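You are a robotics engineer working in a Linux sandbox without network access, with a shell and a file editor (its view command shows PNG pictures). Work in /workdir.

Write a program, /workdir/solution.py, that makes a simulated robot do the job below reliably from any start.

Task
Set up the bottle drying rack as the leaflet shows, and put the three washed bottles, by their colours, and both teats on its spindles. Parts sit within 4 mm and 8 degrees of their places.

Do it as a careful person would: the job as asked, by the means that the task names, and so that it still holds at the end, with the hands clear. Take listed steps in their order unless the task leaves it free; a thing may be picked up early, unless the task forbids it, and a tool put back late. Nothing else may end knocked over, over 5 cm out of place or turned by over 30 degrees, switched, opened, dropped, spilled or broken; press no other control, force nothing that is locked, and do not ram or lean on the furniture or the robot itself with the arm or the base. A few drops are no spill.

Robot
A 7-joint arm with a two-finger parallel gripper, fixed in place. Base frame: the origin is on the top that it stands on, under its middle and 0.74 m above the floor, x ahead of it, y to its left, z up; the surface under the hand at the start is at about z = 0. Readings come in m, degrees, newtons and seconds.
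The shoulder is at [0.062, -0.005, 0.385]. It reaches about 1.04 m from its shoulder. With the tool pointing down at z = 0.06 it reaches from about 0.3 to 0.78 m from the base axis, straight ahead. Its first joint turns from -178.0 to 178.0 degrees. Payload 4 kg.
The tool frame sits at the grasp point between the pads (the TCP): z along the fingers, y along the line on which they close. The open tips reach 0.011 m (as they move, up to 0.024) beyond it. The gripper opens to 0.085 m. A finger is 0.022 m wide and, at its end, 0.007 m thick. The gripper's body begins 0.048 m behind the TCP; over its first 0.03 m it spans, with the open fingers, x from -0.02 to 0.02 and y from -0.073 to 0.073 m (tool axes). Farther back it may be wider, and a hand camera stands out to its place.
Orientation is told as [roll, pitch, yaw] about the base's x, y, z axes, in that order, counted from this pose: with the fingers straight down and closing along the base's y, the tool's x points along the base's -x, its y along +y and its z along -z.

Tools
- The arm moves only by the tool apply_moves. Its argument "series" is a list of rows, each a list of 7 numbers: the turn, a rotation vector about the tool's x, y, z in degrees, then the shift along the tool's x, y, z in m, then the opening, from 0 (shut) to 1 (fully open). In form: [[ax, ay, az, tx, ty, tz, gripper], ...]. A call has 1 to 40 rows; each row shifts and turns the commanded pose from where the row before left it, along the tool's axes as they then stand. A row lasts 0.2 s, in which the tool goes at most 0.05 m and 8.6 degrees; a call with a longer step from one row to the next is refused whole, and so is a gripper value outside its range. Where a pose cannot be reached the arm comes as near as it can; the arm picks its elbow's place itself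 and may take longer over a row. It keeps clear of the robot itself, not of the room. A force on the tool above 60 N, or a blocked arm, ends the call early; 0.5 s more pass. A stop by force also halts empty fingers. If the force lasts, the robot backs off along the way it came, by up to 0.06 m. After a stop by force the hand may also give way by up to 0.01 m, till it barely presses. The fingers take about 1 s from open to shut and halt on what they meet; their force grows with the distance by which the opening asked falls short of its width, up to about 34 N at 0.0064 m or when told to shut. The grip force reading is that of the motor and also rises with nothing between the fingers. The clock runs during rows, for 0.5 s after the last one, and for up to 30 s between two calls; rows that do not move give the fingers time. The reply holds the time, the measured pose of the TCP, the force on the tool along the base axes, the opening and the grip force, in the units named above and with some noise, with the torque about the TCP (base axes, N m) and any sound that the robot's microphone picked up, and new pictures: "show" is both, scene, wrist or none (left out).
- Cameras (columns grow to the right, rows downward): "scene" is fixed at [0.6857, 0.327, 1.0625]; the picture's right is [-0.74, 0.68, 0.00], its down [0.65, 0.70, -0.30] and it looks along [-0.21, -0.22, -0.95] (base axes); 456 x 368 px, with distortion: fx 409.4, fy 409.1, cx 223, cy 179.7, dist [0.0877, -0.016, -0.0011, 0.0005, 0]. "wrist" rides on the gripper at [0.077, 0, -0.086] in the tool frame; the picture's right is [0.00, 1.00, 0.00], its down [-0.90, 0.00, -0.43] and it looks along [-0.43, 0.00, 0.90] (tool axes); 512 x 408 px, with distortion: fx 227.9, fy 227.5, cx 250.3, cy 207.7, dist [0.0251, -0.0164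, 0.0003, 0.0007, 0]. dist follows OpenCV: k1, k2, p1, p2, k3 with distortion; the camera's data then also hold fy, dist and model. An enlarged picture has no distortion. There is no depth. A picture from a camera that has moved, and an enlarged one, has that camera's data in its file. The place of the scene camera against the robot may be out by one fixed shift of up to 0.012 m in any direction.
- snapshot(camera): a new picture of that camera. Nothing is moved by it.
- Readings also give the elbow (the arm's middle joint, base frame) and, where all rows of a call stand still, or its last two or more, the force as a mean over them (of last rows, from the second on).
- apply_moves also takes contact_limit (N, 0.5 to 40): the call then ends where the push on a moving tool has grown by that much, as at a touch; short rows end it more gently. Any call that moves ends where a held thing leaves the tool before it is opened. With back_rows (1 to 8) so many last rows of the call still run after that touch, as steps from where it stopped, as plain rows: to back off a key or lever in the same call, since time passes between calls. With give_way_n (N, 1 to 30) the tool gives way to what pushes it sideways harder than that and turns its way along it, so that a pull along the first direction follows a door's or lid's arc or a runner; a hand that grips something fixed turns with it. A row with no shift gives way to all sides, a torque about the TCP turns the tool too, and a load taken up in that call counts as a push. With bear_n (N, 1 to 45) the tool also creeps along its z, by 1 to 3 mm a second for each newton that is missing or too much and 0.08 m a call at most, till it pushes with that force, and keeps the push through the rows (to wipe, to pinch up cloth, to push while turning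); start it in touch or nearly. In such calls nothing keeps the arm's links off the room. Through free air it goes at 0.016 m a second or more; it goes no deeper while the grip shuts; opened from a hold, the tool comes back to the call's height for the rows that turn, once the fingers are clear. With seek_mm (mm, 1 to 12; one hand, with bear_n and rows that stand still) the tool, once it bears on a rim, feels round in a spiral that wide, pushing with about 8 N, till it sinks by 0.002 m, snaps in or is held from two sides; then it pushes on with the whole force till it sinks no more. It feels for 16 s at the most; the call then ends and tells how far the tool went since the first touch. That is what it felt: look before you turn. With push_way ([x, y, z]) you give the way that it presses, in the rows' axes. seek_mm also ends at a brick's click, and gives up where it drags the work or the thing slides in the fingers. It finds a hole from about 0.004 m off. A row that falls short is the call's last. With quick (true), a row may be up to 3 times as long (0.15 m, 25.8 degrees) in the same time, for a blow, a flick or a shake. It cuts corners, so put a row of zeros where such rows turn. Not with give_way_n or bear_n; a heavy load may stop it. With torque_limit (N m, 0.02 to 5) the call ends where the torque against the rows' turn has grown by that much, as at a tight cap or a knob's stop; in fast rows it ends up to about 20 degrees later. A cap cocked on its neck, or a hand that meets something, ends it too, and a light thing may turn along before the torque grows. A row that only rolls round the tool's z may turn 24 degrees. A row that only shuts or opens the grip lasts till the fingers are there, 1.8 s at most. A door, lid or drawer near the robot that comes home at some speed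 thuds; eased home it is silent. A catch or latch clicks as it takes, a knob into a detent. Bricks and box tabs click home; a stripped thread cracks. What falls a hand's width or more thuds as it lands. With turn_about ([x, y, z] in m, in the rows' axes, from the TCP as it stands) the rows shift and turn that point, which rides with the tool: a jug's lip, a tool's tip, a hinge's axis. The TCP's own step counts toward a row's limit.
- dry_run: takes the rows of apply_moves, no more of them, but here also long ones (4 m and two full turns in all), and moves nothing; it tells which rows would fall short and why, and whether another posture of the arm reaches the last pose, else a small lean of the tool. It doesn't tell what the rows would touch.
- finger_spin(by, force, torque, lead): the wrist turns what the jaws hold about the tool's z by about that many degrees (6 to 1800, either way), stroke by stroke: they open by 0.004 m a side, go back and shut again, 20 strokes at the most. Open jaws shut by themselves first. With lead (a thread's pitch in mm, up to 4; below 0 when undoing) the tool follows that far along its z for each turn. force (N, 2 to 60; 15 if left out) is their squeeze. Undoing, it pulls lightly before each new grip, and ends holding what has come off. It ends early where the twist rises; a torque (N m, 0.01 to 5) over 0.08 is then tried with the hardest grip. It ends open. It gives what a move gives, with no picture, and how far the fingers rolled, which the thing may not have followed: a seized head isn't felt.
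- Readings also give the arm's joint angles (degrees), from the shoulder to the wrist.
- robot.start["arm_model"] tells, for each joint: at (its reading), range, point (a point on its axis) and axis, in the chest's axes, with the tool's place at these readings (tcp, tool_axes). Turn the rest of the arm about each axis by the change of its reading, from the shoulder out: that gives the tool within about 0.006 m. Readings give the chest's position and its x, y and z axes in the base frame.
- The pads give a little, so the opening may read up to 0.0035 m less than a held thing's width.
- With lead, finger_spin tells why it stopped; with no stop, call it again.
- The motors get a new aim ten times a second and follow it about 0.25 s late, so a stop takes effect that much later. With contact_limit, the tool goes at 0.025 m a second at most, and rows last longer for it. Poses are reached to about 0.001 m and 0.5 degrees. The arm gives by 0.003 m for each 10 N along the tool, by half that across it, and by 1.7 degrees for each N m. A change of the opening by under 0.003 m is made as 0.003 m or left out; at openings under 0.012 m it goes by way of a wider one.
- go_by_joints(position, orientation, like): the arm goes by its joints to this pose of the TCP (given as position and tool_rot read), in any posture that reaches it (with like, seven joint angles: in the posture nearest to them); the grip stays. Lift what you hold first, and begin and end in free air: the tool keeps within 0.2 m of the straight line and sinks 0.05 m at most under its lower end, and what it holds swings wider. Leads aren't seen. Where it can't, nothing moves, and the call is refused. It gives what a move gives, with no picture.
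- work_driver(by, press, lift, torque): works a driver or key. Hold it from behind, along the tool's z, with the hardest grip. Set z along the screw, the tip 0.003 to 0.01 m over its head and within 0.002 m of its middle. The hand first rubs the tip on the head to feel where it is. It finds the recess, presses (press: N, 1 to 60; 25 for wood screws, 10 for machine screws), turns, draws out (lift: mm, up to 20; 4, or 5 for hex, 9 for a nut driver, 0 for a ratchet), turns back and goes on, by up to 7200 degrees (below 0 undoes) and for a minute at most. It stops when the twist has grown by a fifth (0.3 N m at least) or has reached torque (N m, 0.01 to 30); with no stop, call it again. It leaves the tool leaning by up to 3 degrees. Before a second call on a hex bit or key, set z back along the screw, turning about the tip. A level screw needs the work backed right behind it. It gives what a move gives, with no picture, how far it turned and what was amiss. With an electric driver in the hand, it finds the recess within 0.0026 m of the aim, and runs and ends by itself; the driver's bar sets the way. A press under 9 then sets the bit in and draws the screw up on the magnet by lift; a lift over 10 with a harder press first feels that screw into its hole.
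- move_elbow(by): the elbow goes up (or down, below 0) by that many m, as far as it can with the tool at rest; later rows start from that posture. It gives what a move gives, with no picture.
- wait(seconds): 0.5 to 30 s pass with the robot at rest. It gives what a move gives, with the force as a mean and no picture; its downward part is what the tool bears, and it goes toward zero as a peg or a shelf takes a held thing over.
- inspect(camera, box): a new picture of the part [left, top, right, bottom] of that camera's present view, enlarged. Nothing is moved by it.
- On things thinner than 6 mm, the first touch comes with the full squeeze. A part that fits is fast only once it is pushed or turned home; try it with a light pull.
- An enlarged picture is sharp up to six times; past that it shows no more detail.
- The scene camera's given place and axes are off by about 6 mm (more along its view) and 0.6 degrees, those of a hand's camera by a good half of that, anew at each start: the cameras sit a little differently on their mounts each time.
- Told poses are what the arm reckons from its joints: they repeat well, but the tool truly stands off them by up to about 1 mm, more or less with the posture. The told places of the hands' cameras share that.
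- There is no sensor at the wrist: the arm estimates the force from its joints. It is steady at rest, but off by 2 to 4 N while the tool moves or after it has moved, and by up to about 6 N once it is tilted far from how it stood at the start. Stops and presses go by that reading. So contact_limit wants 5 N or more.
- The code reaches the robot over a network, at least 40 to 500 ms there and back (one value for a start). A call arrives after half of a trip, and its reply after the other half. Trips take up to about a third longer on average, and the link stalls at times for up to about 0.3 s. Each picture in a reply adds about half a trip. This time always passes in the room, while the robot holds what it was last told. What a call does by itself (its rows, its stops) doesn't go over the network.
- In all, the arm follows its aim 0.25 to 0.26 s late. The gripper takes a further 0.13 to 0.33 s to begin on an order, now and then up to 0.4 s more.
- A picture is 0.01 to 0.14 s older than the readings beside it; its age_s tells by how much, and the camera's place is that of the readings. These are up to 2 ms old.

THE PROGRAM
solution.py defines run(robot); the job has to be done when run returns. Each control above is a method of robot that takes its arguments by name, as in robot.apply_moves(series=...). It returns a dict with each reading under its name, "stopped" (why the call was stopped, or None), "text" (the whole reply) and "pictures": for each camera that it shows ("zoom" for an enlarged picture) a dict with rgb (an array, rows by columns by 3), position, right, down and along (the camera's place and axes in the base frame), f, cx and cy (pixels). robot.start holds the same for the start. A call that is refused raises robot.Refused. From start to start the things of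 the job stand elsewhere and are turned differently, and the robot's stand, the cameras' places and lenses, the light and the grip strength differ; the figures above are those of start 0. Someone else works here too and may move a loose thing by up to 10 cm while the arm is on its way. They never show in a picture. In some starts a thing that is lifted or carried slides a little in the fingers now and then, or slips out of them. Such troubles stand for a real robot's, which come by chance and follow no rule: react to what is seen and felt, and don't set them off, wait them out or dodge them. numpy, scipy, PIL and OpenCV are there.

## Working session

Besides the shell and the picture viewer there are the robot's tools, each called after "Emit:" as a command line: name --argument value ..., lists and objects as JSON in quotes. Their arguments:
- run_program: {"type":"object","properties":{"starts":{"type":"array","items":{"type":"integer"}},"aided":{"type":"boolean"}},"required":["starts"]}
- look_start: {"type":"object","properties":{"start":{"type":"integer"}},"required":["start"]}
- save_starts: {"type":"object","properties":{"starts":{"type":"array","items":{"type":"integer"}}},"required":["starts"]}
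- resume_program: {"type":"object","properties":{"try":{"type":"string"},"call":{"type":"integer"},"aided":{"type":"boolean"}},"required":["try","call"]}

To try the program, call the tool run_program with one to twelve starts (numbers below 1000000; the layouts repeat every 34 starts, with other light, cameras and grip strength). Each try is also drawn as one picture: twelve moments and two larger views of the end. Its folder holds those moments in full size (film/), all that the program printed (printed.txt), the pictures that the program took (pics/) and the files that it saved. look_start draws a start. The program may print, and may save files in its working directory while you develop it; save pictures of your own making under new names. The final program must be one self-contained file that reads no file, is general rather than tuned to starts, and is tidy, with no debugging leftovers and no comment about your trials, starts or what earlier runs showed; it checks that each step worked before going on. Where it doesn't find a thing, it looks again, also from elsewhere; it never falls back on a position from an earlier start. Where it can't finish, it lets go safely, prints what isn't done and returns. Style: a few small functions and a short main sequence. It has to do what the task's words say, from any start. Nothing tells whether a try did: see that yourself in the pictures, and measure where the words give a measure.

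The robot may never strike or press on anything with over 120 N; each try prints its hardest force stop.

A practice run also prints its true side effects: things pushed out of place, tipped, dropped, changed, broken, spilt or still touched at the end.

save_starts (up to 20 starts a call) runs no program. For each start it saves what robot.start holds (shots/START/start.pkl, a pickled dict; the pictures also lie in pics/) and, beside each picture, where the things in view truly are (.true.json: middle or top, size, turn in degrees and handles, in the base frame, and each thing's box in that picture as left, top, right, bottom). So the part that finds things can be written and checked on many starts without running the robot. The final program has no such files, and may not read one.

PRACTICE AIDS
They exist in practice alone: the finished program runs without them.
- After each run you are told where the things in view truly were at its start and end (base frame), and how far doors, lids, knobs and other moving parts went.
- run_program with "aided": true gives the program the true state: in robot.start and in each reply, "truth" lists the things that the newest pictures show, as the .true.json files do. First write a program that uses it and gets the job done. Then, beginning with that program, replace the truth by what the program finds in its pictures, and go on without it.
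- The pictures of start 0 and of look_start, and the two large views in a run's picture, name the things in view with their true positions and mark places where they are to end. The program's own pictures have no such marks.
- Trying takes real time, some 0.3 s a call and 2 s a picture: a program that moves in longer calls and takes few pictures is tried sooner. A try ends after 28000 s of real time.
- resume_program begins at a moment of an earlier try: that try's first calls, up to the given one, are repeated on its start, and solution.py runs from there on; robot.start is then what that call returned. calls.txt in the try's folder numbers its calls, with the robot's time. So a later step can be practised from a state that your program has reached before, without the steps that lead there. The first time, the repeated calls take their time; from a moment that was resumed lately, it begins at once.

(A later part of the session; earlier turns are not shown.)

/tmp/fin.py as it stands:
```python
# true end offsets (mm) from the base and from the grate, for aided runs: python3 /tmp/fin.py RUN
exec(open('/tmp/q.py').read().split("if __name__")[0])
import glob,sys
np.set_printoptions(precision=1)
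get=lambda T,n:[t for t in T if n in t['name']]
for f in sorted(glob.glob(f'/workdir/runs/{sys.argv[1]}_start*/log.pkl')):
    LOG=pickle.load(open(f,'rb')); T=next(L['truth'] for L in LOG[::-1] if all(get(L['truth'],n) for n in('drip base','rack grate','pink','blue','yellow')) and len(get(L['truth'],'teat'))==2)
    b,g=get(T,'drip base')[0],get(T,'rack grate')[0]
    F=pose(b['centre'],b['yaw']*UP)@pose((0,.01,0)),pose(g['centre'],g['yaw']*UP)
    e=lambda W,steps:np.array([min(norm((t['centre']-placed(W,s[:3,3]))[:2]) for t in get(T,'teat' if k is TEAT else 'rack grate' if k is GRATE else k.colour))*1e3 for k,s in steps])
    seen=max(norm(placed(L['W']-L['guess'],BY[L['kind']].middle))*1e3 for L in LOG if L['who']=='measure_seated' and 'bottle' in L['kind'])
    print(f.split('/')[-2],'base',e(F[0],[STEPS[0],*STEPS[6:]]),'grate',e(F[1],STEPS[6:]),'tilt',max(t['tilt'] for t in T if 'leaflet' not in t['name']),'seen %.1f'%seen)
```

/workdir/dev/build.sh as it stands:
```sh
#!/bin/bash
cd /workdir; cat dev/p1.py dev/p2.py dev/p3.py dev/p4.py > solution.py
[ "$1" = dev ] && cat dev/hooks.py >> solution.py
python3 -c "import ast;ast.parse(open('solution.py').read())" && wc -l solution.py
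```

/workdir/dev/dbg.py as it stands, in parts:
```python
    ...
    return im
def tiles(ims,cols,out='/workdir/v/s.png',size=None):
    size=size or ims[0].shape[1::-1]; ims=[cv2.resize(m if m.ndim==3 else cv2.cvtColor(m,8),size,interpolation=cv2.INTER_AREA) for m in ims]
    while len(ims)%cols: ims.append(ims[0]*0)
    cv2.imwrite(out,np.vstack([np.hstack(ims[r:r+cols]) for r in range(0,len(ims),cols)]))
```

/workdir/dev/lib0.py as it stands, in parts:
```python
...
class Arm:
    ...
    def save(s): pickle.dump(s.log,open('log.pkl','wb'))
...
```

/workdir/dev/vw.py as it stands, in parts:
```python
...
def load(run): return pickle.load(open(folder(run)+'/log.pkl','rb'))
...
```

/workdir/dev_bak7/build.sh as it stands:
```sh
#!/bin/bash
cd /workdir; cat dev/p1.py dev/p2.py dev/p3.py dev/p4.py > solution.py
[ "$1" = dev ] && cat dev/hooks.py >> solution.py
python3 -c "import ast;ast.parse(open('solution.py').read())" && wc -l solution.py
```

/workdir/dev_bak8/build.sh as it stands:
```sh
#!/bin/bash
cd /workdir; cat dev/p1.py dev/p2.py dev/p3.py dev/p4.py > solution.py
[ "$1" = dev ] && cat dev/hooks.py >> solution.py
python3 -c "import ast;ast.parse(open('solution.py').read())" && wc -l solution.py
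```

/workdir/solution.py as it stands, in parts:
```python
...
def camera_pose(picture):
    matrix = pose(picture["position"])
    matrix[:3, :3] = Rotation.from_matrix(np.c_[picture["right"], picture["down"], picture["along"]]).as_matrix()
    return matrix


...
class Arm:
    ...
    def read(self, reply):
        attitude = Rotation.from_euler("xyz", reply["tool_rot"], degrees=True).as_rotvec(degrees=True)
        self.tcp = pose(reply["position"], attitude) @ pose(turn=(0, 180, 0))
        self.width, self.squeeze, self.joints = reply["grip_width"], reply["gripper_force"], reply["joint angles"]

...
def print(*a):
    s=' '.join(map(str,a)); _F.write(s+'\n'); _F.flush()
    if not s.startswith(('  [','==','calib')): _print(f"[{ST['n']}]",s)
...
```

Emit:
run_program --starts '[225,230,227,213,218,215]' --aided true

```text
start 225: the program ran to its end; ended at 538 s after 287 calls; force stops 0; side effects: none; picture: runs/045_start225/film.png
truly, at the start (base frame, m): white drip base middle [0.509, 0.0, 0.013], turned 135.0 degrees; green rack grate middle [0.722, -0.213, 0.022], turned -135.0 degrees; tall white spindle middle [0.426, 0.191, 0.051], turned 135.0 degrees; tall white spindle middle [0.372, 0.137, 0.051], turned 135.0 degrees; tall white spindle middle [0.318, 0.084, 0.051], turned 135.0 degrees; short purple spindle middle [0.701, -0.07, 0.028], turned 135.0 degrees; short purple spindle middle [0.663, -0.108, 0.028], turned 135.0 degrees; washed pink bottle middle [0.2, 0.257, 0.054], turned -35.0 degrees; washed blue bottle middle [0.252, 0.149, 0.058], turned 135.0 degrees; washed yellow bottle middle [0.32, 0.359, 0.054], turned -135.0 degrees; washed silicone teat middle [0.623, -0.148, 0.025], turned 135.0 degrees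; washed silicone teat middle [0.581, -0.19, 0.025], turned 135.0 degrees; bottle rack leaflet middle [0.355, -0.211, 0.133], turned 139.0 degrees; grate tray middle [0.691, -0.181, 0.007], turned 135.0 degrees; washed bottle tray middle [0.338, 0.171, 0.007], turned 135.0 degrees
truly, at the end (base frame, m): white drip base middle [0.511, 0.001, 0.013], turned 134.0 degrees; green rack grate middle [0.504, -0.005, 0.031], turned 135.0 degrees; tall white spindle middle [0.485, -0.023, 0.068], turned 135.0 degrees; tall white spindle middle [0.433, 0.029, 0.068], turned 150.0 degrees; tall white spindle middle [0.536, -0.076, 0.068], turned 164.0 degrees; short purple spindle middle [0.484, 0.063, 0.045], turned 178.0 degrees; short purple spindle middle [0.571, -0.025, 0.045], turned -122.0 degrees; washed pink bottle middle [0.537, -0.077, 0.083], turned -65.0 degrees; washed blue bottle middle [0.485, -0.023, 0.083], turned -155.0 degrees; washed yellow bottle middle [0.432, 0.029, 0.083], turned -76.0 degrees; washed silicone teat middle [0.571, -0.025, 0.081], turned -166.0 degrees; washed silicone teat middle [0.484, 0.063, 0.081], turned 161.0 degrees; bottle rack leaflet middle [0.355, -0.211, 0.133], turned 139.0 degrees; washed bottle tray middle [0.338, 0.171, 0.007], turned 135.0 degrees; grate tray middle [0.691, -0.181, 0.007], turned 135.0 degrees
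[287] The rack is set up, with the bottles and teats on it.
[287] elbow minx 167 minz 511 side -116..143
[287] end t 538.0 press None done 11 jams grate8@28 teat5@251

start 230: the program ran to its end; ended at 650 s after 306 calls; force stops 0; side effects: none; picture: runs/045_start230/film.png
truly, at the start (base frame, m): white drip base middle [0.442, -0.332, 0.013], turned 3.0 degrees; green rack grate middle [0.139, -0.36, 0.022], turned 90.0 degrees; tall white spindle middle [0.634, -0.436, 0.051], turned 0.0 degrees; tall white spindle middle [0.695, -0.357, 0.051], turned 73.0 degrees; tall white spindle middle [0.634, -0.284, 0.051], turned 0.0 degrees; short purple spindle middle [0.255, -0.446, 0.028], turned 0.0 degrees; short purple spindle middle [0.255, -0.392, 0.028], turned 0.0 degrees; washed pink bottle middle [0.812, -0.371, 0.054], turned 32.0 degrees; washed blue bottle middle [0.713, -0.277, 0.058], turned -160.0 degrees; washed yellow bottle middle [0.727, -0.436, 0.058], turned 0.0 degrees; washed silicone teat middle [0.255, -0.336, 0.025], turned 0.0 degrees; washed silicone teat middle [0.255, -0.276, 0.025], turned 0.0 degrees; bottle rack leaflet middle [0.456, -0.08, 0.133], turned -10.0 degrees; grate tray middle [0.183, -0.36, 0.007], turned 0.0 degrees; washed bottle tray middle [0.682, -0.36, 0.007], turned 0.0 degrees
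truly, at the end (base frame, m): white drip base middle [0.442, -0.332, 0.013], turned 3.0 degrees; green rack grate middle [0.443, -0.321, 0.031], turned 3.0 degrees; tall white spindle middle [0.368, -0.298, 0.068], turned 32.0 degrees; tall white spindle middle [0.516, -0.291, 0.068], turned -164.0 degrees; tall white spindle middle [0.442, -0.294, 0.068], turned 93.0 degrees; short purple spindle middle [0.507, -0.352, 0.045], turned 12.0 degrees; short purple spindle middle [0.382, -0.357, 0.045], turned -57.0 degrees; washed pink bottle middle [0.368, -0.298, 0.083], turned 170.0 degrees; washed blue bottle middle [0.442, -0.295, 0.083], turned -156.0 degrees; washed yellow bottle middle [0.516, -0.292, 0.083], turned 3.0 degrees; washed silicone teat middle [0.507, -0.35, 0.081], turned -27.0 degrees; washed silicone teat middle [0.382, -0.357, 0.081], turned -131.0 degrees; bottle rack leaflet middle [0.456, -0.08, 0.133], turned -10.0 degrees; washed bottle tray middle [0.682, -0.36, 0.007], turned 0.0 degrees; grate tray middle [0.183, -0.36, 0.007], turned 0.0 degrees
[306] The rack is set up, with the bottles and teats on it.
[306] elbow minx 111 minz 506 side -133..115
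[306] end t 649.3 press None done 11 jams teat6@267

start 227: the program ran to its end; ended at 565 s after 299 calls; force stops 0; side effects: none; picture: runs/045_start227/film.png
truly, at the start (base frame, m): white drip base middle [0.44, -0.233, 0.013], turned 10.0 degrees; green rack grate middle [0.139, -0.26, 0.022], turned 90.0 degrees; tall white spindle middle [0.634, -0.336, 0.051], turned 0.0 degrees; tall white spindle middle [0.702, -0.262, 0.051], turned -130.0 degrees; tall white spindle middle [0.642, -0.171, 0.051], turned 31.0 degrees; short purple spindle middle [0.255, -0.346, 0.028], turned 0.0 degrees; short purple spindle middle [0.255, -0.292, 0.028], turned 0.0 degrees; washed pink bottle middle [0.84, -0.186, 0.054], turned -56.0 degrees; washed blue bottle middle [0.727, -0.184, 0.058], turned 0.0 degrees; washed yellow bottle middle [0.727, -0.336, 0.058], turned 0.0 degrees; washed silicone teat middle [0.255, -0.236, 0.025], turned 0.0 degrees; washed silicone teat middle [0.255, -0.176, 0.025], turned 0.0 degrees; bottle rack leaflet middle [0.403, 0.058, 0.133], turned -7.0 degrees; washed bottle tray middle [0.682, -0.26, 0.007], turned 0.0 degrees
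truly, at the end (base frame, m): white drip base middle [0.442, -0.23, 0.013], turned 11.0 degrees; green rack grate middle [0.441, -0.22, 0.031], turned 11.0 degrees; tall white spindle middle [0.363, -0.207, 0.068], turned 41.0 degrees; tall white spindle middle [0.435, -0.193, 0.068], turned -164.0 degrees; tall white spindle middle [0.508, -0.179, 0.068], turned 101.0 degrees; short purple spindle middle [0.508, -0.24, 0.045], turned 19.0 degrees; washed pink bottle middle [0.364, -0.205, 0.083], turned -17.0 degrees; washed blue bottle middle [0.435, -0.192, 0.083], turned -19.0 degrees; washed yellow bottle middle [0.508, -0.178, 0.083], turned 10.0 degrees; washed silicone teat middle [0.386, -0.264, 0.081], turned -4.0 degrees; washed silicone teat middle [0.508, -0.24, 0.081], turned -10.0 degrees; bottle rack leaflet middle [0.403, 0.058, 0.133], turned -7.0 degrees; washed bottle tray middle [0.682, -0.26, 0.007], turned 0.0 degrees; grate tray middle [0.183, -0.26, 0.007], turned 0.0 degrees
[299] The rack is set up, with the bottles and teats on it.
[299] elbow minx 149 minz 509 side -139..153
[299] end t 565.0 press None done 11 jams tall12@91 teat8@234 teat6@260

start 213: the program ran to its end; ended at 501 s after 313 calls; force stops 0; side effects: none; picture: runs/045_start213/film.png
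truly, at the start (base frame, m): white drip base middle [0.392, -0.277, 0.013], turned 5.0 degrees; green rack grate middle [0.089, -0.31, 0.022], turned 90.0 degrees; tall white spindle middle [0.625, -0.378, 0.051], turned 10.0 degrees; tall white spindle middle [0.612, -0.303, 0.051], turned 10.0 degrees; tall white spindle middle [0.599, -0.228, 0.051], turned 10.0 degrees; short purple spindle middle [0.205, -0.396, 0.028], turned 0.0 degrees; short purple spindle middle [0.205, -0.342, 0.028], turned 0.0 degrees; washed pink bottle middle [0.704, -0.287, 0.058], turned 10.0 degrees; washed blue bottle middle [0.691, -0.212, 0.058], turned 10.0 degrees; washed yellow bottle middle [0.717, -0.362, 0.058], turned 10.0 degrees; washed silicone teat middle [0.205, -0.286, 0.025], turned 0.0 degrees; washed silicone teat middle [0.205, -0.226, 0.025], turned 0.0 degrees; bottle rack leaflet middle [0.389, -0.002, 0.133], turned 12.0 degrees; washed bottle tray middle [0.66, -0.294, 0.007], turned 10.0 degrees
truly, at the end (base frame, m): white drip base middle [0.391, -0.283, 0.013], turned 3.0 degrees; green rack grate middle [0.39, -0.272, 0.031], turned 3.0 degrees; tall white spindle middle [0.315, -0.249, 0.068], turned 29.0 degrees; tall white spindle middle [0.389, -0.246, 0.068], turned 58.0 degrees; tall white spindle middle [0.463, -0.242, 0.068], turned 59.0 degrees; short purple spindle middle [0.453, -0.302, 0.045], turned 34.0 degrees; washed pink bottle middle [0.313, -0.25, 0.083], turned -31.0 degrees; washed blue bottle middle [0.388, -0.246, 0.083], turned -1.0 degrees; washed yellow bottle middle [0.463, -0.244, 0.083], turned 14.0 degrees; washed silicone teat middle [0.454, -0.303, 0.081], turned -12.0 degrees; washed silicone teat middle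 [0.33, -0.31, 0.081], turned 110.0 degrees; bottle rack leaflet middle [0.389, -0.002, 0.133], turned 12.0 degrees; grate tray middle [0.133, -0.31, 0.007], turned 0.0 degrees; washed bottle tray middle [0.66, -0.294, 0.007], turned 10.0 degrees
[111] Setback: the short spindle is no longer seen where it was
[313] The rack is set up, with the bottles and teats on it.
[313] elbow minx 114 minz 511 side -167..154
[313] end t 500.8 press None done 11 jams tall12@75 tall11@99 short10@165 teat7@274

start 218: the program ran to its end; ended at 623 s after 319 calls; force stops 0; side effects: none; picture: runs/045_start218/film.png
truly, at the start (base frame, m): white drip base middle [0.443, -0.228, 0.013], turned 7.0 degrees; green rack grate middle [0.139, -0.26, 0.022], turned 90.0 degrees; tall white spindle middle [0.634, -0.336, 0.051], turned 0.0 degrees; tall white spindle middle [0.634, -0.26, 0.051], turned 0.0 degrees; tall white spindle middle [0.634, -0.184, 0.051], turned 0.0 degrees; short purple spindle middle [0.255, -0.346, 0.028], turned 0.0 degrees; short purple spindle middle [0.255, -0.292, 0.028], turned 0.0 degrees; washed pink bottle middle [0.842, -0.202, 0.054], turned -93.0 degrees; washed blue bottle middle [0.727, -0.184, 0.058], turned 0.0 degrees; washed yellow bottle middle [0.804, -0.31, 0.054], turned 28.0 degrees; washed silicone teat middle [0.255, -0.236, 0.025], turned 0.0 degrees; washed silicone teat middle [0.255, -0.176, 0.025], turned 0.0 degrees; bottle rack leaflet middle [0.435, 0.017, 0.133], turned -6.0 degrees; washed bottle tray middle [0.682, -0.26, 0.007], turned 0.0 degrees
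truly, at the end (base frame, m): white drip base middle [0.443, -0.229, 0.013], turned 7.0 degrees; green rack grate middle [0.443, -0.22, 0.031], turned 7.0 degrees; tall white spindle middle [0.44, -0.193, 0.068], turned -5.0 degrees; tall white spindle middle [0.367, -0.202, 0.068], turned -8.0 degrees; tall white spindle middle [0.514, -0.184, 0.068], turned 67.0 degrees; short purple spindle middle [0.509, -0.245, 0.045], turned 6.0 degrees; washed pink bottle middle [0.367, -0.202, 0.083], turned -108.0 degrees; washed blue bottle middle [0.441, -0.193, 0.083], turned -23.0 degrees; washed yellow bottle middle [0.514, -0.184, 0.083], turned 36.0 degrees; washed silicone teat middle [0.508, -0.246, 0.081], turned -22.0 degrees; washed silicone teat middle [0.385, -0.26, 0.081], turned -123.0 degrees; bottle rack leaflet middle [0.435, 0.017, 0.133], turned -6.0 degrees; washed bottle tray middle [0.682, -0.26, 0.007], turned 0.0 degrees; grate tray middle [0.183, -0.26, 0.007], turned 0.0 degrees
[319] The rack is set up, with the bottles and teats on it.
[319] elbow minx 122 minz 516 side -158..146
[319] end t 622.7 press None done 11 jams tall11@74 teat7@257

start 215: the program ran to its end; ended at 504 s after 292 calls; force stops 0; side effects: none; picture: runs/045_start215/film.png
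truly, at the start (base frame, m): white drip base middle [0.494, -0.013, 0.013], turned 129.0 degrees; green rack grate middle [0.722, -0.213, 0.022], turned -135.0 degrees; tall white spindle middle [0.426, 0.191, 0.051], turned 135.0 degrees; tall white spindle middle [0.372, 0.137, 0.051], turned 135.0 degrees; tall white spindle middle [0.318, 0.084, 0.051], turned 135.0 degrees; short purple spindle middle [0.701, -0.07, 0.028], turned 135.0 degrees; short purple spindle middle [0.663, -0.108, 0.028], turned 135.0 degrees; washed pink bottle middle [0.306, 0.203, 0.058], turned 135.0 degrees; washed blue bottle middle [0.17, 0.242, 0.054], turned -166.0 degrees; washed yellow bottle middle [0.287, 0.293, 0.054], turned 55.0 degrees; washed silicone teat middle [0.623, -0.148, 0.025], turned 135.0 degrees; washed silicone teat middle [0.581, -0.19, 0.025], turned 135.0 degrees; bottle rack leaflet middle [0.292, -0.261, 0.133], turned 136.0 degrees; grate tray middle [0.691, -0.181, 0.007], turned 135.0 degrees
truly, at the end (base frame, m): white drip base middle [0.493, -0.013, 0.013], turned 129.0 degrees; green rack grate middle [0.484, -0.019, 0.031], turned 129.0 degrees; tall white spindle middle [0.463, -0.037, 0.068], turned 144.0 degrees; tall white spindle middle [0.416, 0.021, 0.068], turned 128.0 degrees; tall white spindle middle [0.509, -0.094, 0.068], turned 163.0 degrees; short purple spindle middle [0.47, 0.05, 0.045], turned -144.0 degrees; short purple spindle middle [0.548, -0.047, 0.045], turned -126.0 degrees; washed pink bottle middle [0.508, -0.094, 0.083], turned 158.0 degrees; washed blue bottle middle [0.464, -0.037, 0.083], turned -52.0 degrees; washed yellow bottle middle [0.416, 0.019, 0.083], turned 112.0 degrees; washed silicone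 teat middle [0.547, -0.047, 0.081], turned -171.0 degrees; washed silicone teat middle [0.47, 0.05, 0.081], turned 174.0 degrees; bottle rack leaflet middle [0.292, -0.261, 0.133], turned 136.0 degrees; washed bottle tray middle [0.338, 0.171, 0.007], turned 135.0 degrees; grate tray middle [0.691, -0.182, 0.007], turned 135.0 degrees
[292] The rack is set up, with the bottles and teats on it.
[292] elbow minx 90 minz 517 side -167..110
[292] end t 504.0 press None done 11 jams teat7@256
```

```bash
cd /workdir; python3 /tmp/fin.py 045; bash dev/build.sh; rm -rf dev_bak9; cp -r dev dev_bak9; awk 'length>120{print FNR": "length}' solution.py; grep -c "DEV HOOKS\|truth" solution.py; md5sum solution.py; diff sol_v044.py solution.py
```

```text
045_start213 base [1.1 2.2 1.1 1.8 0.8 0.3] grate [2.  1.1 2.9 1.8 1.3] tilt 0 seen 2.7
045_start215 base [1.3 2.8 0.8 2.8 2.9 1.9] grate [1.7 1.4 2.6 1.8 0.6] tilt 0 seen 2.4
045_start218 base [1.5 2.1 2.6 2.2 1.  1.8] grate [0.8 1.3 0.9 0.6 1. ] tilt 0 seen 2.3
045_start225 base [1.  1.5 1.8 1.1 2.7 1.5] grate [0.6 1.1 1.  0.5 1. ] tilt 0 seen 2.1
045_start227 base [0.9 3.3 1.7 1.6 0.6 1.1] grate [2.7 1.7 1.5 0.5 0.6] tilt 0 seen 3.0
045_start230 base [1.8 2.1 1.9 2.2 1.4 2.6] grate [0.3 1.  1.9 0.8 0.8] tilt 0 seen 2.2
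1163 solution.py
0
238e9ecb96c8bf59ea0ce7f615c70010  solution.py
120a121
>     snug: bool = True             # whether it fits a peg so closely that it is aimed by the grate, not the base
173c174
< GRATE = Kind("grate", "green", round=False, plain=0.17, dim_below=7 * MM,
---
> GRATE = Kind("grate", "green", round=False, snug=False, plain=0.17, dim_below=7 * MM,
194c195
<          rests=90, swing=1, sure=0.33, pieces=[
---
>          rests=90, swing=1, snug=False, sure=0.33, pieces=[
1077c1078
<             self.hover(seat, kind.entry + 0.022, BASE if kind is GRATE else GRATE)
---
>             self.hover(seat, kind.entry + 0.022, GRATE if kind.snug else BASE)
```

Emit:
run_program --starts '[262,266,302,305,309,312,317,320,323,327,331,333]' --aided false

```text
start 262: the program ran to its end; ended at 630 s after 338 calls; force stops 0; side effects: none; picture: runs/046_start262/film.png
truly, at the start (base frame, m): white drip base middle [0.49, -0.188, 0.013], turned 1.0 degrees; green rack grate middle [0.189, -0.21, 0.022], turned 90.0 degrees; tall white spindle middle [0.684, -0.286, 0.051], turned 0.0 degrees; tall white spindle middle [0.684, -0.21, 0.051], turned 0.0 degrees; tall white spindle middle [0.684, -0.134, 0.051], turned 0.0 degrees; short purple spindle middle [0.305, -0.296, 0.028], turned 0.0 degrees; short purple spindle middle [0.305, -0.242, 0.028], turned 0.0 degrees; washed pink bottle middle [0.911, -0.176, 0.054], turned -60.0 degrees; washed blue bottle middle [0.774, -0.152, 0.058], turned -125.0 degrees; washed yellow bottle middle [0.777, -0.286, 0.058], turned 0.0 degrees; washed silicone teat middle [0.305, -0.186, 0.025], turned 0.0 degrees; washed silicone teat middle [0.305, -0.126, 0.025], turned 0.0 degrees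; bottle rack leaflet middle [0.519, 0.044, 0.133], turned -2.0 degrees
truly, at the end (base frame, m): white drip base middle [0.49, -0.188, 0.013], turned 2.0 degrees; green rack grate middle [0.489, -0.179, 0.031], turned 2.0 degrees; tall white spindle middle [0.488, -0.152, 0.068], turned 46.0 degrees; tall white spindle middle [0.562, -0.15, 0.068], turned 78.0 degrees; tall white spindle middle [0.414, -0.154, 0.068], turned 107.0 degrees; short purple spindle middle [0.428, -0.214, 0.045], turned -76.0 degrees; short purple spindle middle [0.552, -0.21, 0.045], turned 2.0 degrees; washed pink bottle middle [0.414, -0.153, 0.083], turned -27.0 degrees; washed blue bottle middle [0.488, -0.152, 0.083], turned -121.0 degrees; washed yellow bottle middle [0.562, -0.149, 0.083], turned -12.0 degrees; washed silicone teat middle [0.427, -0.213, 0.081], turned -28.0 degrees; washed silicone teat middle [0.551, -0.21, 0.081], turned -14.0 degrees; bottle rack leaflet middle [0.519, 0.044, 0.133], turned -2.0 degrees; washed bottle tray middle [0.732, -0.21, 0.007], turned 0.0 degrees; grate tray middle [0.233, -0.21, 0.007], turned 0.0 degrees
Setback: the short spindle is no longer seen where it was
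The rack is set up, with the bottles and teats on it.

start 266: the program ran to its end; ended at 540 s after 317 calls; force stops 0; side effects: none; picture: runs/046_start266/film.png
truly, at the start (base frame, m): white drip base middle [0.44, -0.26, 0.013], turned 0.0 degrees; green rack grate middle [0.139, -0.26, 0.022], turned 90.0 degrees; tall white spindle middle [0.634, -0.336, 0.051], turned 0.0 degrees; tall white spindle middle [0.634, -0.26, 0.051], turned 0.0 degrees; tall white spindle middle [0.634, -0.184, 0.051], turned 0.0 degrees; short purple spindle middle [0.255, -0.346, 0.028], turned 0.0 degrees; short purple spindle middle [0.255, -0.292, 0.028], turned 0.0 degrees; washed pink bottle middle [0.727, -0.26, 0.058], turned 0.0 degrees; washed blue bottle middle [0.844, -0.161, 0.054], turned -47.0 degrees; washed yellow bottle middle [0.853, -0.326, 0.054], turned 76.0 degrees; washed silicone teat middle [0.255, -0.236, 0.025], turned 0.0 degrees; washed silicone teat middle [0.255, -0.176, 0.025], turned 0.0 degrees; washed bottle tray middle [0.682, -0.26, 0.007], turned 0.0 degrees; bottle rack leaflet middle [0.499, 0.032, 0.133], turned -16.0 degrees; grate tray middle [0.183, -0.26, 0.007], turned 0.0 degrees
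truly, at the end (base frame, m): white drip base middle [0.441, -0.263, 0.013], turned -1.0 degrees; green rack grate middle [0.44, -0.254, 0.031], turned -1.0 degrees; tall white spindle middle [0.367, -0.226, 0.068], turned 0.0 degrees; tall white spindle middle [0.441, -0.228, 0.068], turned 59.0 degrees; tall white spindle middle [0.515, -0.229, 0.068], turned -45.0 degrees; short purple spindle middle [0.502, -0.288, 0.045], turned 3.0 degrees; short purple spindle middle [0.378, -0.286, 0.045], turned -61.0 degrees; washed pink bottle middle [0.368, -0.227, 0.083], turned -46.0 degrees; washed blue bottle middle [0.442, -0.228, 0.083], turned -79.0 degrees; washed yellow bottle middle [0.516, -0.229, 0.083], turned 90.0 degrees; washed silicone teat middle [0.378, -0.287, 0.081], turned -1.0 degrees; washed silicone teat middle [0.502, -0.288, 0.081], turned -23.0 degrees; bottle rack leaflet middle [0.499, 0.032, 0.133], turned -16.0 degrees; washed bottle tray middle [0.682, -0.26, 0.007], turned 0.0 degrees; grate tray middle [0.182, -0.26, 0.007], turned 0.0 degrees
The rack is set up, with the bottles and teats on it.

start 302: the program ran to its end; ended at 518 s after 315 calls; force stops 0; side effects: none; picture: runs/046_start302/film.png
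truly, at the start (base frame, m): white drip base middle [0.483, 0.015, 0.013], turned 45.0 degrees; green rack grate middle [0.282, -0.227, 0.022], turned 135.0 degrees; tall white spindle middle [0.686, 0.069, 0.051], turned 45.0 degrees; tall white spindle middle [0.632, 0.123, 0.051], turned 45.0 degrees; tall white spindle middle [0.578, 0.177, 0.051], turned 45.0 degrees; short purple spindle middle [0.425, -0.206, 0.028], turned 45.0 degrees; short purple spindle middle [0.387, -0.168, 0.028], turned 45.0 degrees; washed pink bottle middle [0.698, 0.189, 0.058], turned 45.0 degrees; washed blue bottle middle [0.742, 0.334, 0.054], turned -19.0 degrees; washed yellow bottle middle [0.846, 0.18, 0.054], turned 154.0 degrees; washed silicone teat middle [0.347, -0.128, 0.025], turned 45.0 degrees; washed silicone teat middle [0.305, -0.086, 0.025], turned 45.0 degrees; grate tray middle [0.313, -0.196, 0.007], turned 45.0 degrees
truly, at the end (base frame, m): white drip base middle [0.483, 0.019, 0.013], turned 45.0 degrees; green rack grate middle [0.476, 0.027, 0.031], turned 45.0 degrees; tall white spindle middle [0.405, -0.007, 0.068], turned 46.0 degrees; tall white spindle middle [0.508, 0.098, 0.068], turned 120.0 degrees; tall white spindle middle [0.457, 0.046, 0.068], turned -16.0 degrees; short purple spindle middle [0.455, -0.04, 0.045], turned 26.0 degrees; short purple spindle middle [0.543, 0.047, 0.045], turned 51.0 degrees; washed pink bottle middle [0.403, -0.006, 0.083], turned 1.0 degrees; washed blue bottle middle [0.456, 0.046, 0.083], turned -35.0 degrees; washed yellow bottle middle [0.508, 0.098, 0.083], turned 150.0 degrees; washed silicone teat middle [0.455, -0.039, 0.081], turned 50.0 degrees; washed silicone teat middle [0.543,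 0.048, 0.081], turned 18.0 degrees; bottle rack leaflet middle [0.338, 0.223, 0.133], turned 34.0 degrees; washed bottle tray middle [0.666, 0.157, 0.007], turned 45.0 degrees; grate tray middle [0.313, -0.196, 0.007], turned 45.0 degrees
The rack is set up, with the bottles and teats on it.

start 305: the program ran to its end; ended at 578 s after 336 calls; force stops 0; side effects: none; picture: runs/046_start305/film.png
truly, at the start (base frame, m): white drip base middle [0.488, -0.174, 0.013], turned -1.0 degrees; green rack grate middle [0.189, -0.21, 0.022], turned 90.0 degrees; tall white spindle middle [0.684, -0.286, 0.051], turned 0.0 degrees; tall white spindle middle [0.684, -0.21, 0.051], turned 0.0 degrees; tall white spindle middle [0.684, -0.134, 0.051], turned 0.0 degrees; short purple spindle middle [0.305, -0.296, 0.028], turned 0.0 degrees; short purple spindle middle [0.305, -0.242, 0.028], turned 0.0 degrees; washed pink bottle middle [0.902, -0.151, 0.054], turned 42.0 degrees; washed blue bottle middle [0.777, -0.134, 0.058], turned 0.0 degrees; washed yellow bottle middle [0.777, -0.286, 0.058], turned 0.0 degrees; washed silicone teat middle [0.305, -0.186, 0.025], turned 0.0 degrees; washed silicone teat middle [0.305, -0.126, 0.025], turned 0.0 degrees; grate tray middle [0.233, -0.21, 0.007], turned 0.0 degrees
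truly, at the end (base frame, m): white drip base middle [0.488, -0.172, 0.013], turned -1.0 degrees; green rack grate middle [0.487, -0.161, 0.031], turned -1.0 degrees; tall white spindle middle [0.562, -0.135, 0.068], turned 74.0 degrees; tall white spindle middle [0.414, -0.133, 0.068], turned 134.0 degrees; tall white spindle middle [0.488, -0.134, 0.068], turned 74.0 degrees; short purple spindle middle [0.549, -0.195, 0.045], turned 1.0 degrees; washed pink bottle middle [0.414, -0.132, 0.083], turned 70.0 degrees; washed blue bottle middle [0.488, -0.134, 0.083], turned -15.0 degrees; washed yellow bottle middle [0.562, -0.135, 0.083], turned 15.0 degrees; washed silicone teat middle [0.425, -0.192, 0.081], turned 0.0 degrees; washed silicone teat middle [0.549, -0.195, 0.081], turned -27.0 degrees; bottle rack leaflet middle [0.546, 0.115, 0.133], turned -5.0 degrees; washed bottle tray middle [0.732, -0.21, 0.007], turned 0.0 degrees; grate tray middle [0.233, -0.21, 0.007], turned 0.0 degrees
Setback: the short spindle is no longer seen where it was
The rack is set up, with the bottles and teats on it.

start 309: the program ran to its end; ended at 636 s after 346 calls; force stops 0; side effects: none; picture: runs/046_start309/film.png
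truly, at the start (base frame, m): white drip base middle [0.448, -0.356, 0.013], turned -2.0 degrees; green rack grate middle [0.139, -0.36, 0.022], turned 90.0 degrees; tall white spindle middle [0.634, -0.436, 0.051], turned 0.0 degrees; tall white spindle middle [0.634, -0.36, 0.051], turned 0.0 degrees; tall white spindle middle [0.634, -0.284, 0.051], turned 0.0 degrees; short purple spindle middle [0.255, -0.446, 0.028], turned 0.0 degrees; short purple spindle middle [0.255, -0.392, 0.028], turned 0.0 degrees; washed pink bottle middle [0.838, -0.4, 0.054], turned -11.0 degrees; washed blue bottle middle [0.727, -0.284, 0.058], turned 0.0 degrees; washed yellow bottle middle [0.727, -0.436, 0.058], turned 0.0 degrees; washed silicone teat middle [0.255, -0.336, 0.025], turned 0.0 degrees; washed silicone teat middle [0.255, -0.276, 0.025], turned 0.0 degrees; grate tray middle [0.183, -0.36, 0.007], turned 0.0 degrees
truly, at the end (base frame, m): white drip base middle [0.448, -0.356, 0.013], turned -2.0 degrees; green rack grate middle [0.449, -0.346, 0.031], turned -3.0 degrees; tall white spindle middle [0.376, -0.315, 0.068], turned 42.0 degrees; tall white spindle middle [0.524, -0.322, 0.068], turned 58.0 degrees; tall white spindle middle [0.45, -0.318, 0.068], turned -122.0 degrees; short purple spindle middle [0.51, -0.381, 0.045], turned 21.0 degrees; short purple spindle middle [0.386, -0.376, 0.045], turned -64.0 degrees; washed pink bottle middle [0.375, -0.315, 0.083], turned 31.0 degrees; washed blue bottle middle [0.45, -0.319, 0.083], turned -2.0 degrees; washed yellow bottle middle [0.524, -0.322, 0.083], turned 12.0 degrees; washed silicone teat middle [0.385, -0.375, 0.081], turned -33.0 degrees; washed silicone teat middle [0.51, -0.381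, 0.081], turned -23.0 degrees; bottle rack leaflet middle [0.542, -0.072, 0.133], turned -2.0 degrees; washed bottle tray middle [0.682, -0.36, 0.007], turned 0.0 degrees; grate tray middle [0.183, -0.36, 0.007], turned 0.0 degrees
Setback: the short spindle is no longer seen where it was
The rack is set up, with the bottles and teats on it.

start 312: the program ran to its end; ended at 464 s after 326 calls; force stops 0; side effects: none; picture: runs/046_start312/film.png
truly, at the start (base frame, m): white drip base middle [0.46, 0.36, 0.013], turned 180.0 degrees; green rack grate middle [0.761, 0.36, 0.022], turned -90.0 degrees; tall white spindle middle [0.266, 0.436, 0.051], turned 180.0 degrees; tall white spindle middle [0.266, 0.36, 0.051], turned 180.0 degrees; tall white spindle middle [0.266, 0.284, 0.051], turned 180.0 degrees; short purple spindle middle [0.645, 0.446, 0.028], turned -180.0 degrees; short purple spindle middle [0.645, 0.392, 0.028], turned -180.0 degrees; washed pink bottle middle [0.186, 0.356, 0.058], turned -77.0 degrees; washed blue bottle middle [0.173, 0.284, 0.058], turned 180.0 degrees; washed yellow bottle middle [0.065, 0.479, 0.054], turned 28.0 degrees; washed silicone teat middle [0.645, 0.336, 0.025], turned 180.0 degrees; washed silicone teat middle [0.645, 0.276, 0.025], turned 180.0 degrees; bottle rack leaflet middle [0.36, 0.028, 0.133], turned 174.0 degrees; washed bottle tray middle [0.218, 0.36, 0.007], turned 180.0 degrees
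truly, at the end (base frame, m): white drip base middle [0.46, 0.36, 0.013], turned 180.0 degrees; green rack grate middle [0.461, 0.349, 0.031], turned -180.0 degrees; tall white spindle middle [0.461, 0.323, 0.068], turned -166.0 degrees; tall white spindle middle [0.387, 0.323, 0.068], turned -134.0 degrees; tall white spindle middle [0.535, 0.323, 0.068], turned -165.0 degrees; short purple spindle middle [0.523, 0.383, 0.045], turned 178.0 degrees; short purple spindle middle [0.399, 0.382, 0.045], turned -158.0 degrees; washed pink bottle middle [0.537, 0.324, 0.083], turned -129.0 degrees; washed blue bottle middle [0.459, 0.323, 0.083], turned -88.0 degrees; washed yellow bottle middle [0.385, 0.323, 0.083], turned 103.0 degrees; washed silicone teat middle [0.523, 0.382, 0.081], turned -124.0 degrees; washed silicone teat middle [0.399, 0.382, 0.081], turned -124.0 degrees; washed bottle tray middle [0.218, 0.36, 0.007], turned -180.0 degrees; bottle rack leaflet middle [0.36, 0.028, 0.133], turned 174.0 degrees; grate tray middle [0.717, 0.359, 0.007], turned -180.0 degrees
Setback: the short spindle is no longer seen where it was
The rack is set up, with the bottles and teats on it.

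start 317: the program ran to its end; ended at 527 s after 299 calls; force stops 0; side effects: none; picture: runs/046_start317/film.png
truly, at the start (base frame, m): white drip base middle [0.494, -0.013, 0.013], turned 129.0 degrees; green rack grate middle [0.722, -0.213, 0.022], turned -135.0 degrees; tall white spindle middle [0.426, 0.191, 0.051], turned 135.0 degrees; tall white spindle middle [0.372, 0.137, 0.051], turned 135.0 degrees; tall white spindle middle [0.318, 0.084, 0.051], turned 135.0 degrees; short purple spindle middle [0.701, -0.07, 0.028], turned 135.0 degrees; short purple spindle middle [0.663, -0.108, 0.028], turned 135.0 degrees; washed pink bottle middle [0.306, 0.203, 0.058], turned 135.0 degrees; washed blue bottle middle [0.17, 0.242, 0.054], turned -166.0 degrees; washed yellow bottle middle [0.287, 0.293, 0.054], turned 55.0 degrees; washed silicone teat middle [0.623, -0.148, 0.025], turned 135.0 degrees; washed silicone teat middle [0.581, -0.19, 0.025], turned 135.0 degrees; grate tray middle [0.691, -0.181, 0.007], turned 135.0 degrees; washed bottle tray middle [0.338, 0.171, 0.007], turned 135.0 degrees; bottle rack leaflet middle [0.292, -0.261, 0.133], turned 136.0 degrees
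truly, at the end (base frame, m): white drip base middle [0.494, -0.013, 0.013], turned 129.0 degrees; green rack grate middle [0.485, -0.018, 0.031], turned 129.0 degrees; tall white spindle middle [0.464, -0.035, 0.068], turned 129.0 degrees; tall white spindle middle [0.418, 0.023, 0.068], turned 128.0 degrees; tall white spindle middle [0.511, -0.093, 0.068], turned 159.0 degrees; short purple spindle middle [0.472, 0.051, 0.045], turned -142.0 degrees; short purple spindle middle [0.55, -0.046, 0.045], turned -136.0 degrees; washed pink bottle middle [0.509, -0.092, 0.083], turned 159.0 degrees; washed blue bottle middle [0.464, -0.036, 0.083], turned -52.0 degrees; washed yellow bottle middle [0.417, 0.022, 0.083], turned 108.0 degrees; washed silicone teat middle [0.549, -0.046, 0.081], turned -174.0 degrees; washed silicone teat middle [0.472, 0.051, 0.081], turned -173.0 degrees; bottle rack leaflet middle [0.292, -0.261, 0.133], turned 136.0 degrees; washed bottle tray middle [0.338, 0.171, 0.007], turned 135.0 degrees; grate tray middle [0.691, -0.182, 0.007], turned 135.0 degrees
The rack is set up, with the bottles and teats on it.

start 320: the simulator could not run this start; take another

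start 323: the program ran to its end; ended at 476 s after 290 calls; force stops 0; side effects: none; picture: runs/046_start323/film.png
truly, at the start (base frame, m): white drip base middle [0.421, 0.078, 0.013], turned -46.0 degrees; green rack grate middle [0.282, -0.156, 0.022], turned 135.0 degrees; tall white spindle middle [0.686, 0.14, 0.051], turned 45.0 degrees; tall white spindle middle [0.632, 0.194, 0.051], turned 45.0 degrees; tall white spindle middle [0.578, 0.248, 0.051], turned 45.0 degrees; short purple spindle middle [0.425, -0.135, 0.028], turned 45.0 degrees; short purple spindle middle [0.387, -0.097, 0.028], turned 45.0 degrees; washed pink bottle middle [0.698, 0.26, 0.058], turned 45.0 degrees; washed blue bottle middle [0.635, 0.303, 0.058], turned 138.0 degrees; washed yellow bottle middle [0.833, 0.296, 0.054], turned -20.0 degrees; washed silicone teat middle [0.347, -0.057, 0.025], turned 45.0 degrees; washed silicone teat middle [0.305, -0.015, 0.025], turned 45.0 degrees; washed bottle tray middle [0.666, 0.228, 0.007], turned 45.0 degrees; grate tray middle [0.313, -0.125, 0.007], turned 45.0 degrees; bottle rack leaflet middle [0.328, 0.331, 0.133], turned 41.0 degrees
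truly, at the end (base frame, m): white drip base middle [0.422, 0.078, 0.013], turned -45.0 degrees; green rack grate middle [0.429, 0.086, 0.031], turned -45.0 degrees; tall white spindle middle [0.448, 0.106, 0.068], turned 60.0 degrees; tall white spindle middle [0.396, 0.158, 0.068], turned 176.0 degrees; tall white spindle middle [0.501, 0.053, 0.068], turned 149.0 degrees; short purple spindle middle [0.45, 0.018, 0.045], turned -35.0 degrees; short purple spindle middle [0.362, 0.106, 0.045], turned -44.0 degrees; washed pink bottle middle [0.394, 0.158, 0.083], turned 86.0 degrees; washed blue bottle middle [0.449, 0.107, 0.083], turned 92.0 degrees; washed yellow bottle middle [0.502, 0.053, 0.083], turned -66.0 degrees; washed silicone teat middle [0.449, 0.018, 0.081], turned -72.0 degrees; washed silicone teat middle [0.362, 0.106, 0.081], turned -56.0 degrees; bottle rack leaflet middle [0.328, 0.331, 0.133], turned 41.0 degrees; grate tray middle [0.313, -0.125, 0.007], turned 45.0 degrees; washed bottle tray middle [0.666, 0.228, 0.007], turned 45.0 degrees
The rack is set up, with the bottles and teats on it.

start 327: the program ran to its end; ended at 610 s after 336 calls; force stops 0; side effects: none; picture: runs/046_start327/film.png
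truly, at the start (base frame, m): white drip base middle [0.509, 0.0, 0.013], turned 135.0 degrees; green rack grate middle [0.722, -0.213, 0.022], turned -135.0 degrees; tall white spindle middle [0.426, 0.191, 0.051], turned 135.0 degrees; tall white spindle middle [0.372, 0.137, 0.051], turned 135.0 degrees; tall white spindle middle [0.318, 0.084, 0.051], turned 135.0 degrees; short purple spindle middle [0.701, -0.07, 0.028], turned 135.0 degrees; short purple spindle middle [0.663, -0.108, 0.028], turned 135.0 degrees; washed pink bottle middle [0.2, 0.257, 0.054], turned -35.0 degrees; washed blue bottle middle [0.252, 0.149, 0.058], turned 135.0 degrees; washed yellow bottle middle [0.32, 0.359, 0.054], turned -135.0 degrees; washed silicone teat middle [0.623, -0.148, 0.025], turned 135.0 degrees; washed silicone teat middle [0.581, -0.19, 0.025], turned 135.0 degrees; washed bottle tray middle [0.338, 0.171, 0.007], turned 135.0 degrees; bottle rack leaflet middle [0.355, -0.211, 0.133], turned 139.0 degrees; grate tray middle [0.691, -0.181, 0.007], turned 135.0 degrees
truly, at the end (base frame, m): white drip base middle [0.509, 0.005, 0.013], turned 134.0 degrees; green rack grate middle [0.501, -0.001, 0.031], turned 134.0 degrees; tall white spindle middle [0.534, -0.072, 0.068], turned 91.0 degrees; tall white spindle middle [0.431, 0.033, 0.068], turned 149.0 degrees; tall white spindle middle [0.482, -0.019, 0.068], turned -165.0 degrees; short purple spindle middle [0.482, 0.067, 0.045], turned 173.0 degrees; short purple spindle middle [0.568, -0.022, 0.045], turned -122.0 degrees; washed pink bottle middle [0.535, -0.071, 0.083], turned -79.0 degrees; washed blue bottle middle [0.481, -0.018, 0.083], turned -166.0 degrees; washed yellow bottle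 middle [0.43, 0.034, 0.083], turned -90.0 degrees; washed silicone teat middle [0.568, -0.022, 0.081], turned -168.0 degrees; washed silicone teat middle [0.481, 0.067, 0.081], turned -179.0 degrees; bottle rack leaflet middle [0.355, -0.211, 0.133], turned 139.0 degrees; washed bottle tray middle [0.338, 0.171, 0.007], turned 135.0 degrees; grate tray middle [0.691, -0.181, 0.007], turned 135.0 degrees
Setback: the fingers did not close on the tall spindle
Setback: the short spindle is no longer seen where it was
The rack is set up, with the bottles and teats on it.

start 331: the program ran to its end; ended at 590 s after 321 calls; force stops 0; side effects: none; picture: runs/046_start331/film.png
truly, at the start (base frame, m): white drip base middle [0.44, -0.26, 0.013], turned 0.0 degrees; green rack grate middle [0.139, -0.26, 0.022], turned 90.0 degrees; tall white spindle middle [0.634, -0.336, 0.051], turned 0.0 degrees; tall white spindle middle [0.634, -0.26, 0.051], turned 0.0 degrees; tall white spindle middle [0.71, -0.17, 0.051], turned -8.0 degrees; short purple spindle middle [0.255, -0.346, 0.028], turned 0.0 degrees; short purple spindle middle [0.255, -0.292, 0.028], turned 0.0 degrees; washed pink bottle middle [0.727, -0.26, 0.058], turned 0.0 degrees; washed blue bottle middle [0.824, -0.184, 0.054], turned 99.0 degrees; washed yellow bottle middle [0.823, -0.359, 0.054], turned -167.0 degrees; washed silicone teat middle [0.255, -0.236, 0.025], turned 0.0 degrees; washed silicone teat middle [0.255, -0.176, 0.025], turned 0.0 degrees; bottle rack leaflet middle [0.473, 0.081, 0.133], turned 1.0 degrees
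truly, at the end (base frame, m): white drip base middle [0.44, -0.26, 0.013], turned 0.0 degrees; green rack grate middle [0.441, -0.25, 0.031], turned 0.0 degrees; tall white spindle middle [0.367, -0.223, 0.068], turned 1.0 degrees; tall white spindle middle [0.441, -0.223, 0.068], turned 61.0 degrees; tall white spindle middle [0.515, -0.222, 0.068], turned -99.0 degrees; short purple spindle middle [0.503, -0.282, 0.045], turned 13.0 degrees; short purple spindle middle [0.379, -0.282, 0.045], turned -62.0 degrees; washed pink bottle middle [0.366, -0.223, 0.083], turned -15.0 degrees; washed blue bottle middle [0.441, -0.223, 0.083], turned 68.0 degrees; washed yellow bottle middle [0.515, -0.223, 0.083], turned -165.0 degrees; washed silicone teat middle [0.379, -0.283, 0.081], turned 14.0 degrees; washed silicone teat middle [0.503, -0.282, 0.081], turned -18.0 degrees; washed bottle tray middle [0.682, -0.26, 0.007], turned 0.0 degrees; bottle rack leaflet middle [0.473, 0.081, 0.133], turned 1.0 degrees; grate tray middle [0.183, -0.26, 0.007], turned 0.0 degrees
The rack is set up, with the bottles and teats on it.

start 333: the program ran to its end; ended at 450 s after 286 calls; force stops 0; side effects: none; picture: runs/046_start333/film.png
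truly, at the start (base frame, m): white drip base middle [0.332, -0.337, 0.013], turned 1.0 degrees; green rack grate middle [0.039, -0.36, 0.022], turned 90.0 degrees; tall white spindle middle [0.534, -0.436, 0.051], turned 0.0 degrees; tall white spindle middle [0.534, -0.36, 0.051], turned 0.0 degrees; tall white spindle middle [0.534, -0.284, 0.051], turned 0.0 degrees; short purple spindle middle [0.155, -0.446, 0.028], turned 0.0 degrees; short purple spindle middle [0.155, -0.392, 0.028], turned 0.0 degrees; washed pink bottle middle [0.737, -0.297, 0.054], turned -117.0 degrees; washed blue bottle middle [0.626, -0.295, 0.058], turned -178.0 degrees; washed yellow bottle middle [0.627, -0.436, 0.058], turned 0.0 degrees; washed silicone teat middle [0.155, -0.336, 0.025], turned 0.0 degrees; washed silicone teat middle [0.155, -0.276, 0.025], turned 0.0 degrees; bottle rack leaflet middle [0.419, -0.081, 0.133], turned -6.0 degrees; washed bottle tray middle [0.582, -0.36, 0.007], turned 0.0 degrees
truly, at the end (base frame, m): white drip base middle [0.333, -0.337, 0.013], turned 1.0 degrees; green rack grate middle [0.332, -0.328, 0.031], turned 1.0 degrees; tall white spindle middle [0.258, -0.302, 0.068], turned 15.0 degrees; tall white spindle middle [0.331, -0.301, 0.068], turned 47.0 degrees; tall white spindle middle [0.405, -0.299, 0.068], turned 46.0 degrees; short purple spindle middle [0.394, -0.36, 0.045], turned 31.0 degrees; washed pink bottle middle [0.259, -0.302, 0.083], turned 110.0 degrees; washed blue bottle middle [0.332, -0.3, 0.083], turned 168.0 degrees; washed yellow bottle middle [0.404, -0.299, 0.083], turned 16.0 degrees; washed silicone teat middle [0.27, -0.362, 0.081], turned 29.0 degrees; washed silicone teat middle [0.394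, -0.36, 0.081], turned 77.0 degrees; bottle rack leaflet middle [0.419, -0.081, 0.133], turned -6.0 degrees; washed bottle tray middle [0.582, -0.36, 0.007], turned 0.0 degrees; grate tray middle [0.083, -0.36, 0.007], turned 0.0 degrees
The rack is set up, with the bottles and teats on it.
```

```bash
cd /workdir; md5sum solution.py runs/046_start333/solution.py; python3 - <<'E'
s=open('/tmp/chk.py').read(); i=s.index('D={'); j=s.index('for s,')
new='''D={262:((490,-188,2),(489,-179),(414,-153),(488,-152),(562,-149),(427,-213),(551,-210)),
266:((441,-263,-1),(440,-254),(368,-227),(442,-228),(516,-229),(378,-287),(502,-288)),
302:((483,19,45),(476,27),(403,-6),(456,46),(508,98),(455,-39),(543,48)),
305:((488,-172,-1),(487,-161),(414,-132),(488,-134),(562,-135),(425,-192),(549,-195)),
309:((448,-356,-2),(449,-346),(375,-315),(450,-319),(524,-322),(385,-375),(510,-381)),
312:((460,360,180),(461,349),(537,324),(459,323),(385,323),(523,382),(399,382)),
317:((494,-13,129),(485,-18),(509,-92),(464,-36),(417,22),(549,-46),(472,51)),
323:((422,78,-45),(429,86),(394,158),(449,107),(502,53),(449,18),(362,106)),
327:((509,5,134),(501,-1),(535,-71),(481,-18),(430,34),(568,-22),(481,67)),
331:((440,-260,0),(441,-250),(366,-223),(441,-223),(515,-223),(379,-283),(503,-282)),
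333:((333,-337,1),(332,-328),(259,-302),(332,-300),(404,-299),(270,-362),(394,-360))}
'''
exec(s[:i]+new+s[j:])
import json,glob
from PIL import Image, ImageDraw
rows=[]
for st in (262,305,309,312,327):
    fs=sorted(glob.glob(f'/workdir/runs/046_start{st}/pics/*.json')); P=[(f,json.load(open(f))['position']) for f in fs if 'scene' not in f]
    for i in range(2,len(P)-4):
        if 'wrist' in P[i-2][0] and 'zoom' in P[i-1][0] and 'zoom' in P[i][0] and all(np.linalg.norm(np.subtract(P[i+1][1],P[i+k][1]))<0.002 for k in(2,3)) and 'wrist' not in P[i+3][0]:
            rows.append((st,P[i-2][0],P[i][0],next(f for f,_ in P[i+1:] if 'wrist' in f)))
print([(r[0],r[2][-13:]) for r in rows])
im=Image.new('RGB',(220*len(rows),525))
for c,(st,*fs) in enumerate(rows):
    for r,f in enumerate(fs):
        t=Image.open(f[:-4]+'png').convert('RGB').resize((220,175)); ImageDraw.Draw(t).text((3,3),f'{st} {f.split("/")[-1][:-5]}',fill=(255,0,0)); im.paste(t,(220*c,175*r))
im.save('/workdir/v/s.png')
E
```

```text
238e9ecb96c8bf59ea0ce7f615c70010  solution.py
238e9ecb96c8bf59ea0ce7f615c70010  runs/046_start333/solution.py
262 grate 1.2 from grate [1.6 0.1 0.4 1.7 1.1] worst from base 2.1
266 grate 1.5 from grate [2.  1.8 1.7 1.2 0.6] worst from base 2.3
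302 grate 0.9 from grate [1.6 0.9 1.3 1.3 0.5] worst from base 2.1
305 grate 1.5 from grate [0.9 0.5 0.6 1.1 0.6] worst from base 2.0
309 grate 0.7 from grate [1.7 0.1 0.4 2.  0.2] worst from base 1.8
312 grate 1.4 from grate [2.8 2.2 2.2 0.  0. ] worst from base 3.2
317 grate 1.8 from grate [1.7 1.  0.7 0.9 0.4] worst from base 3.3
323 grate 0.9 from grate [1.9 2.1 1.6 0.5 1. ] worst from base 3.0
327 grate 1.2 from grate [2.8 1.8 0.6 0.7 0.8] worst from base 3.2
331 grate 1.0 from grate [1. 0. 0. 0. 1.] worst from base 1.4
333 grate 1.3 from grate [1.5 1.1 1.7 0.6 0.6] worst from base 2.4
[(262, '133_zoom.json'), (305, '153_zoom.json'), (309, '158_zoom.json'), (312, '157_zoom.json'), (327, '052_zoom.json'), (327, '175_zoom.json')]
```

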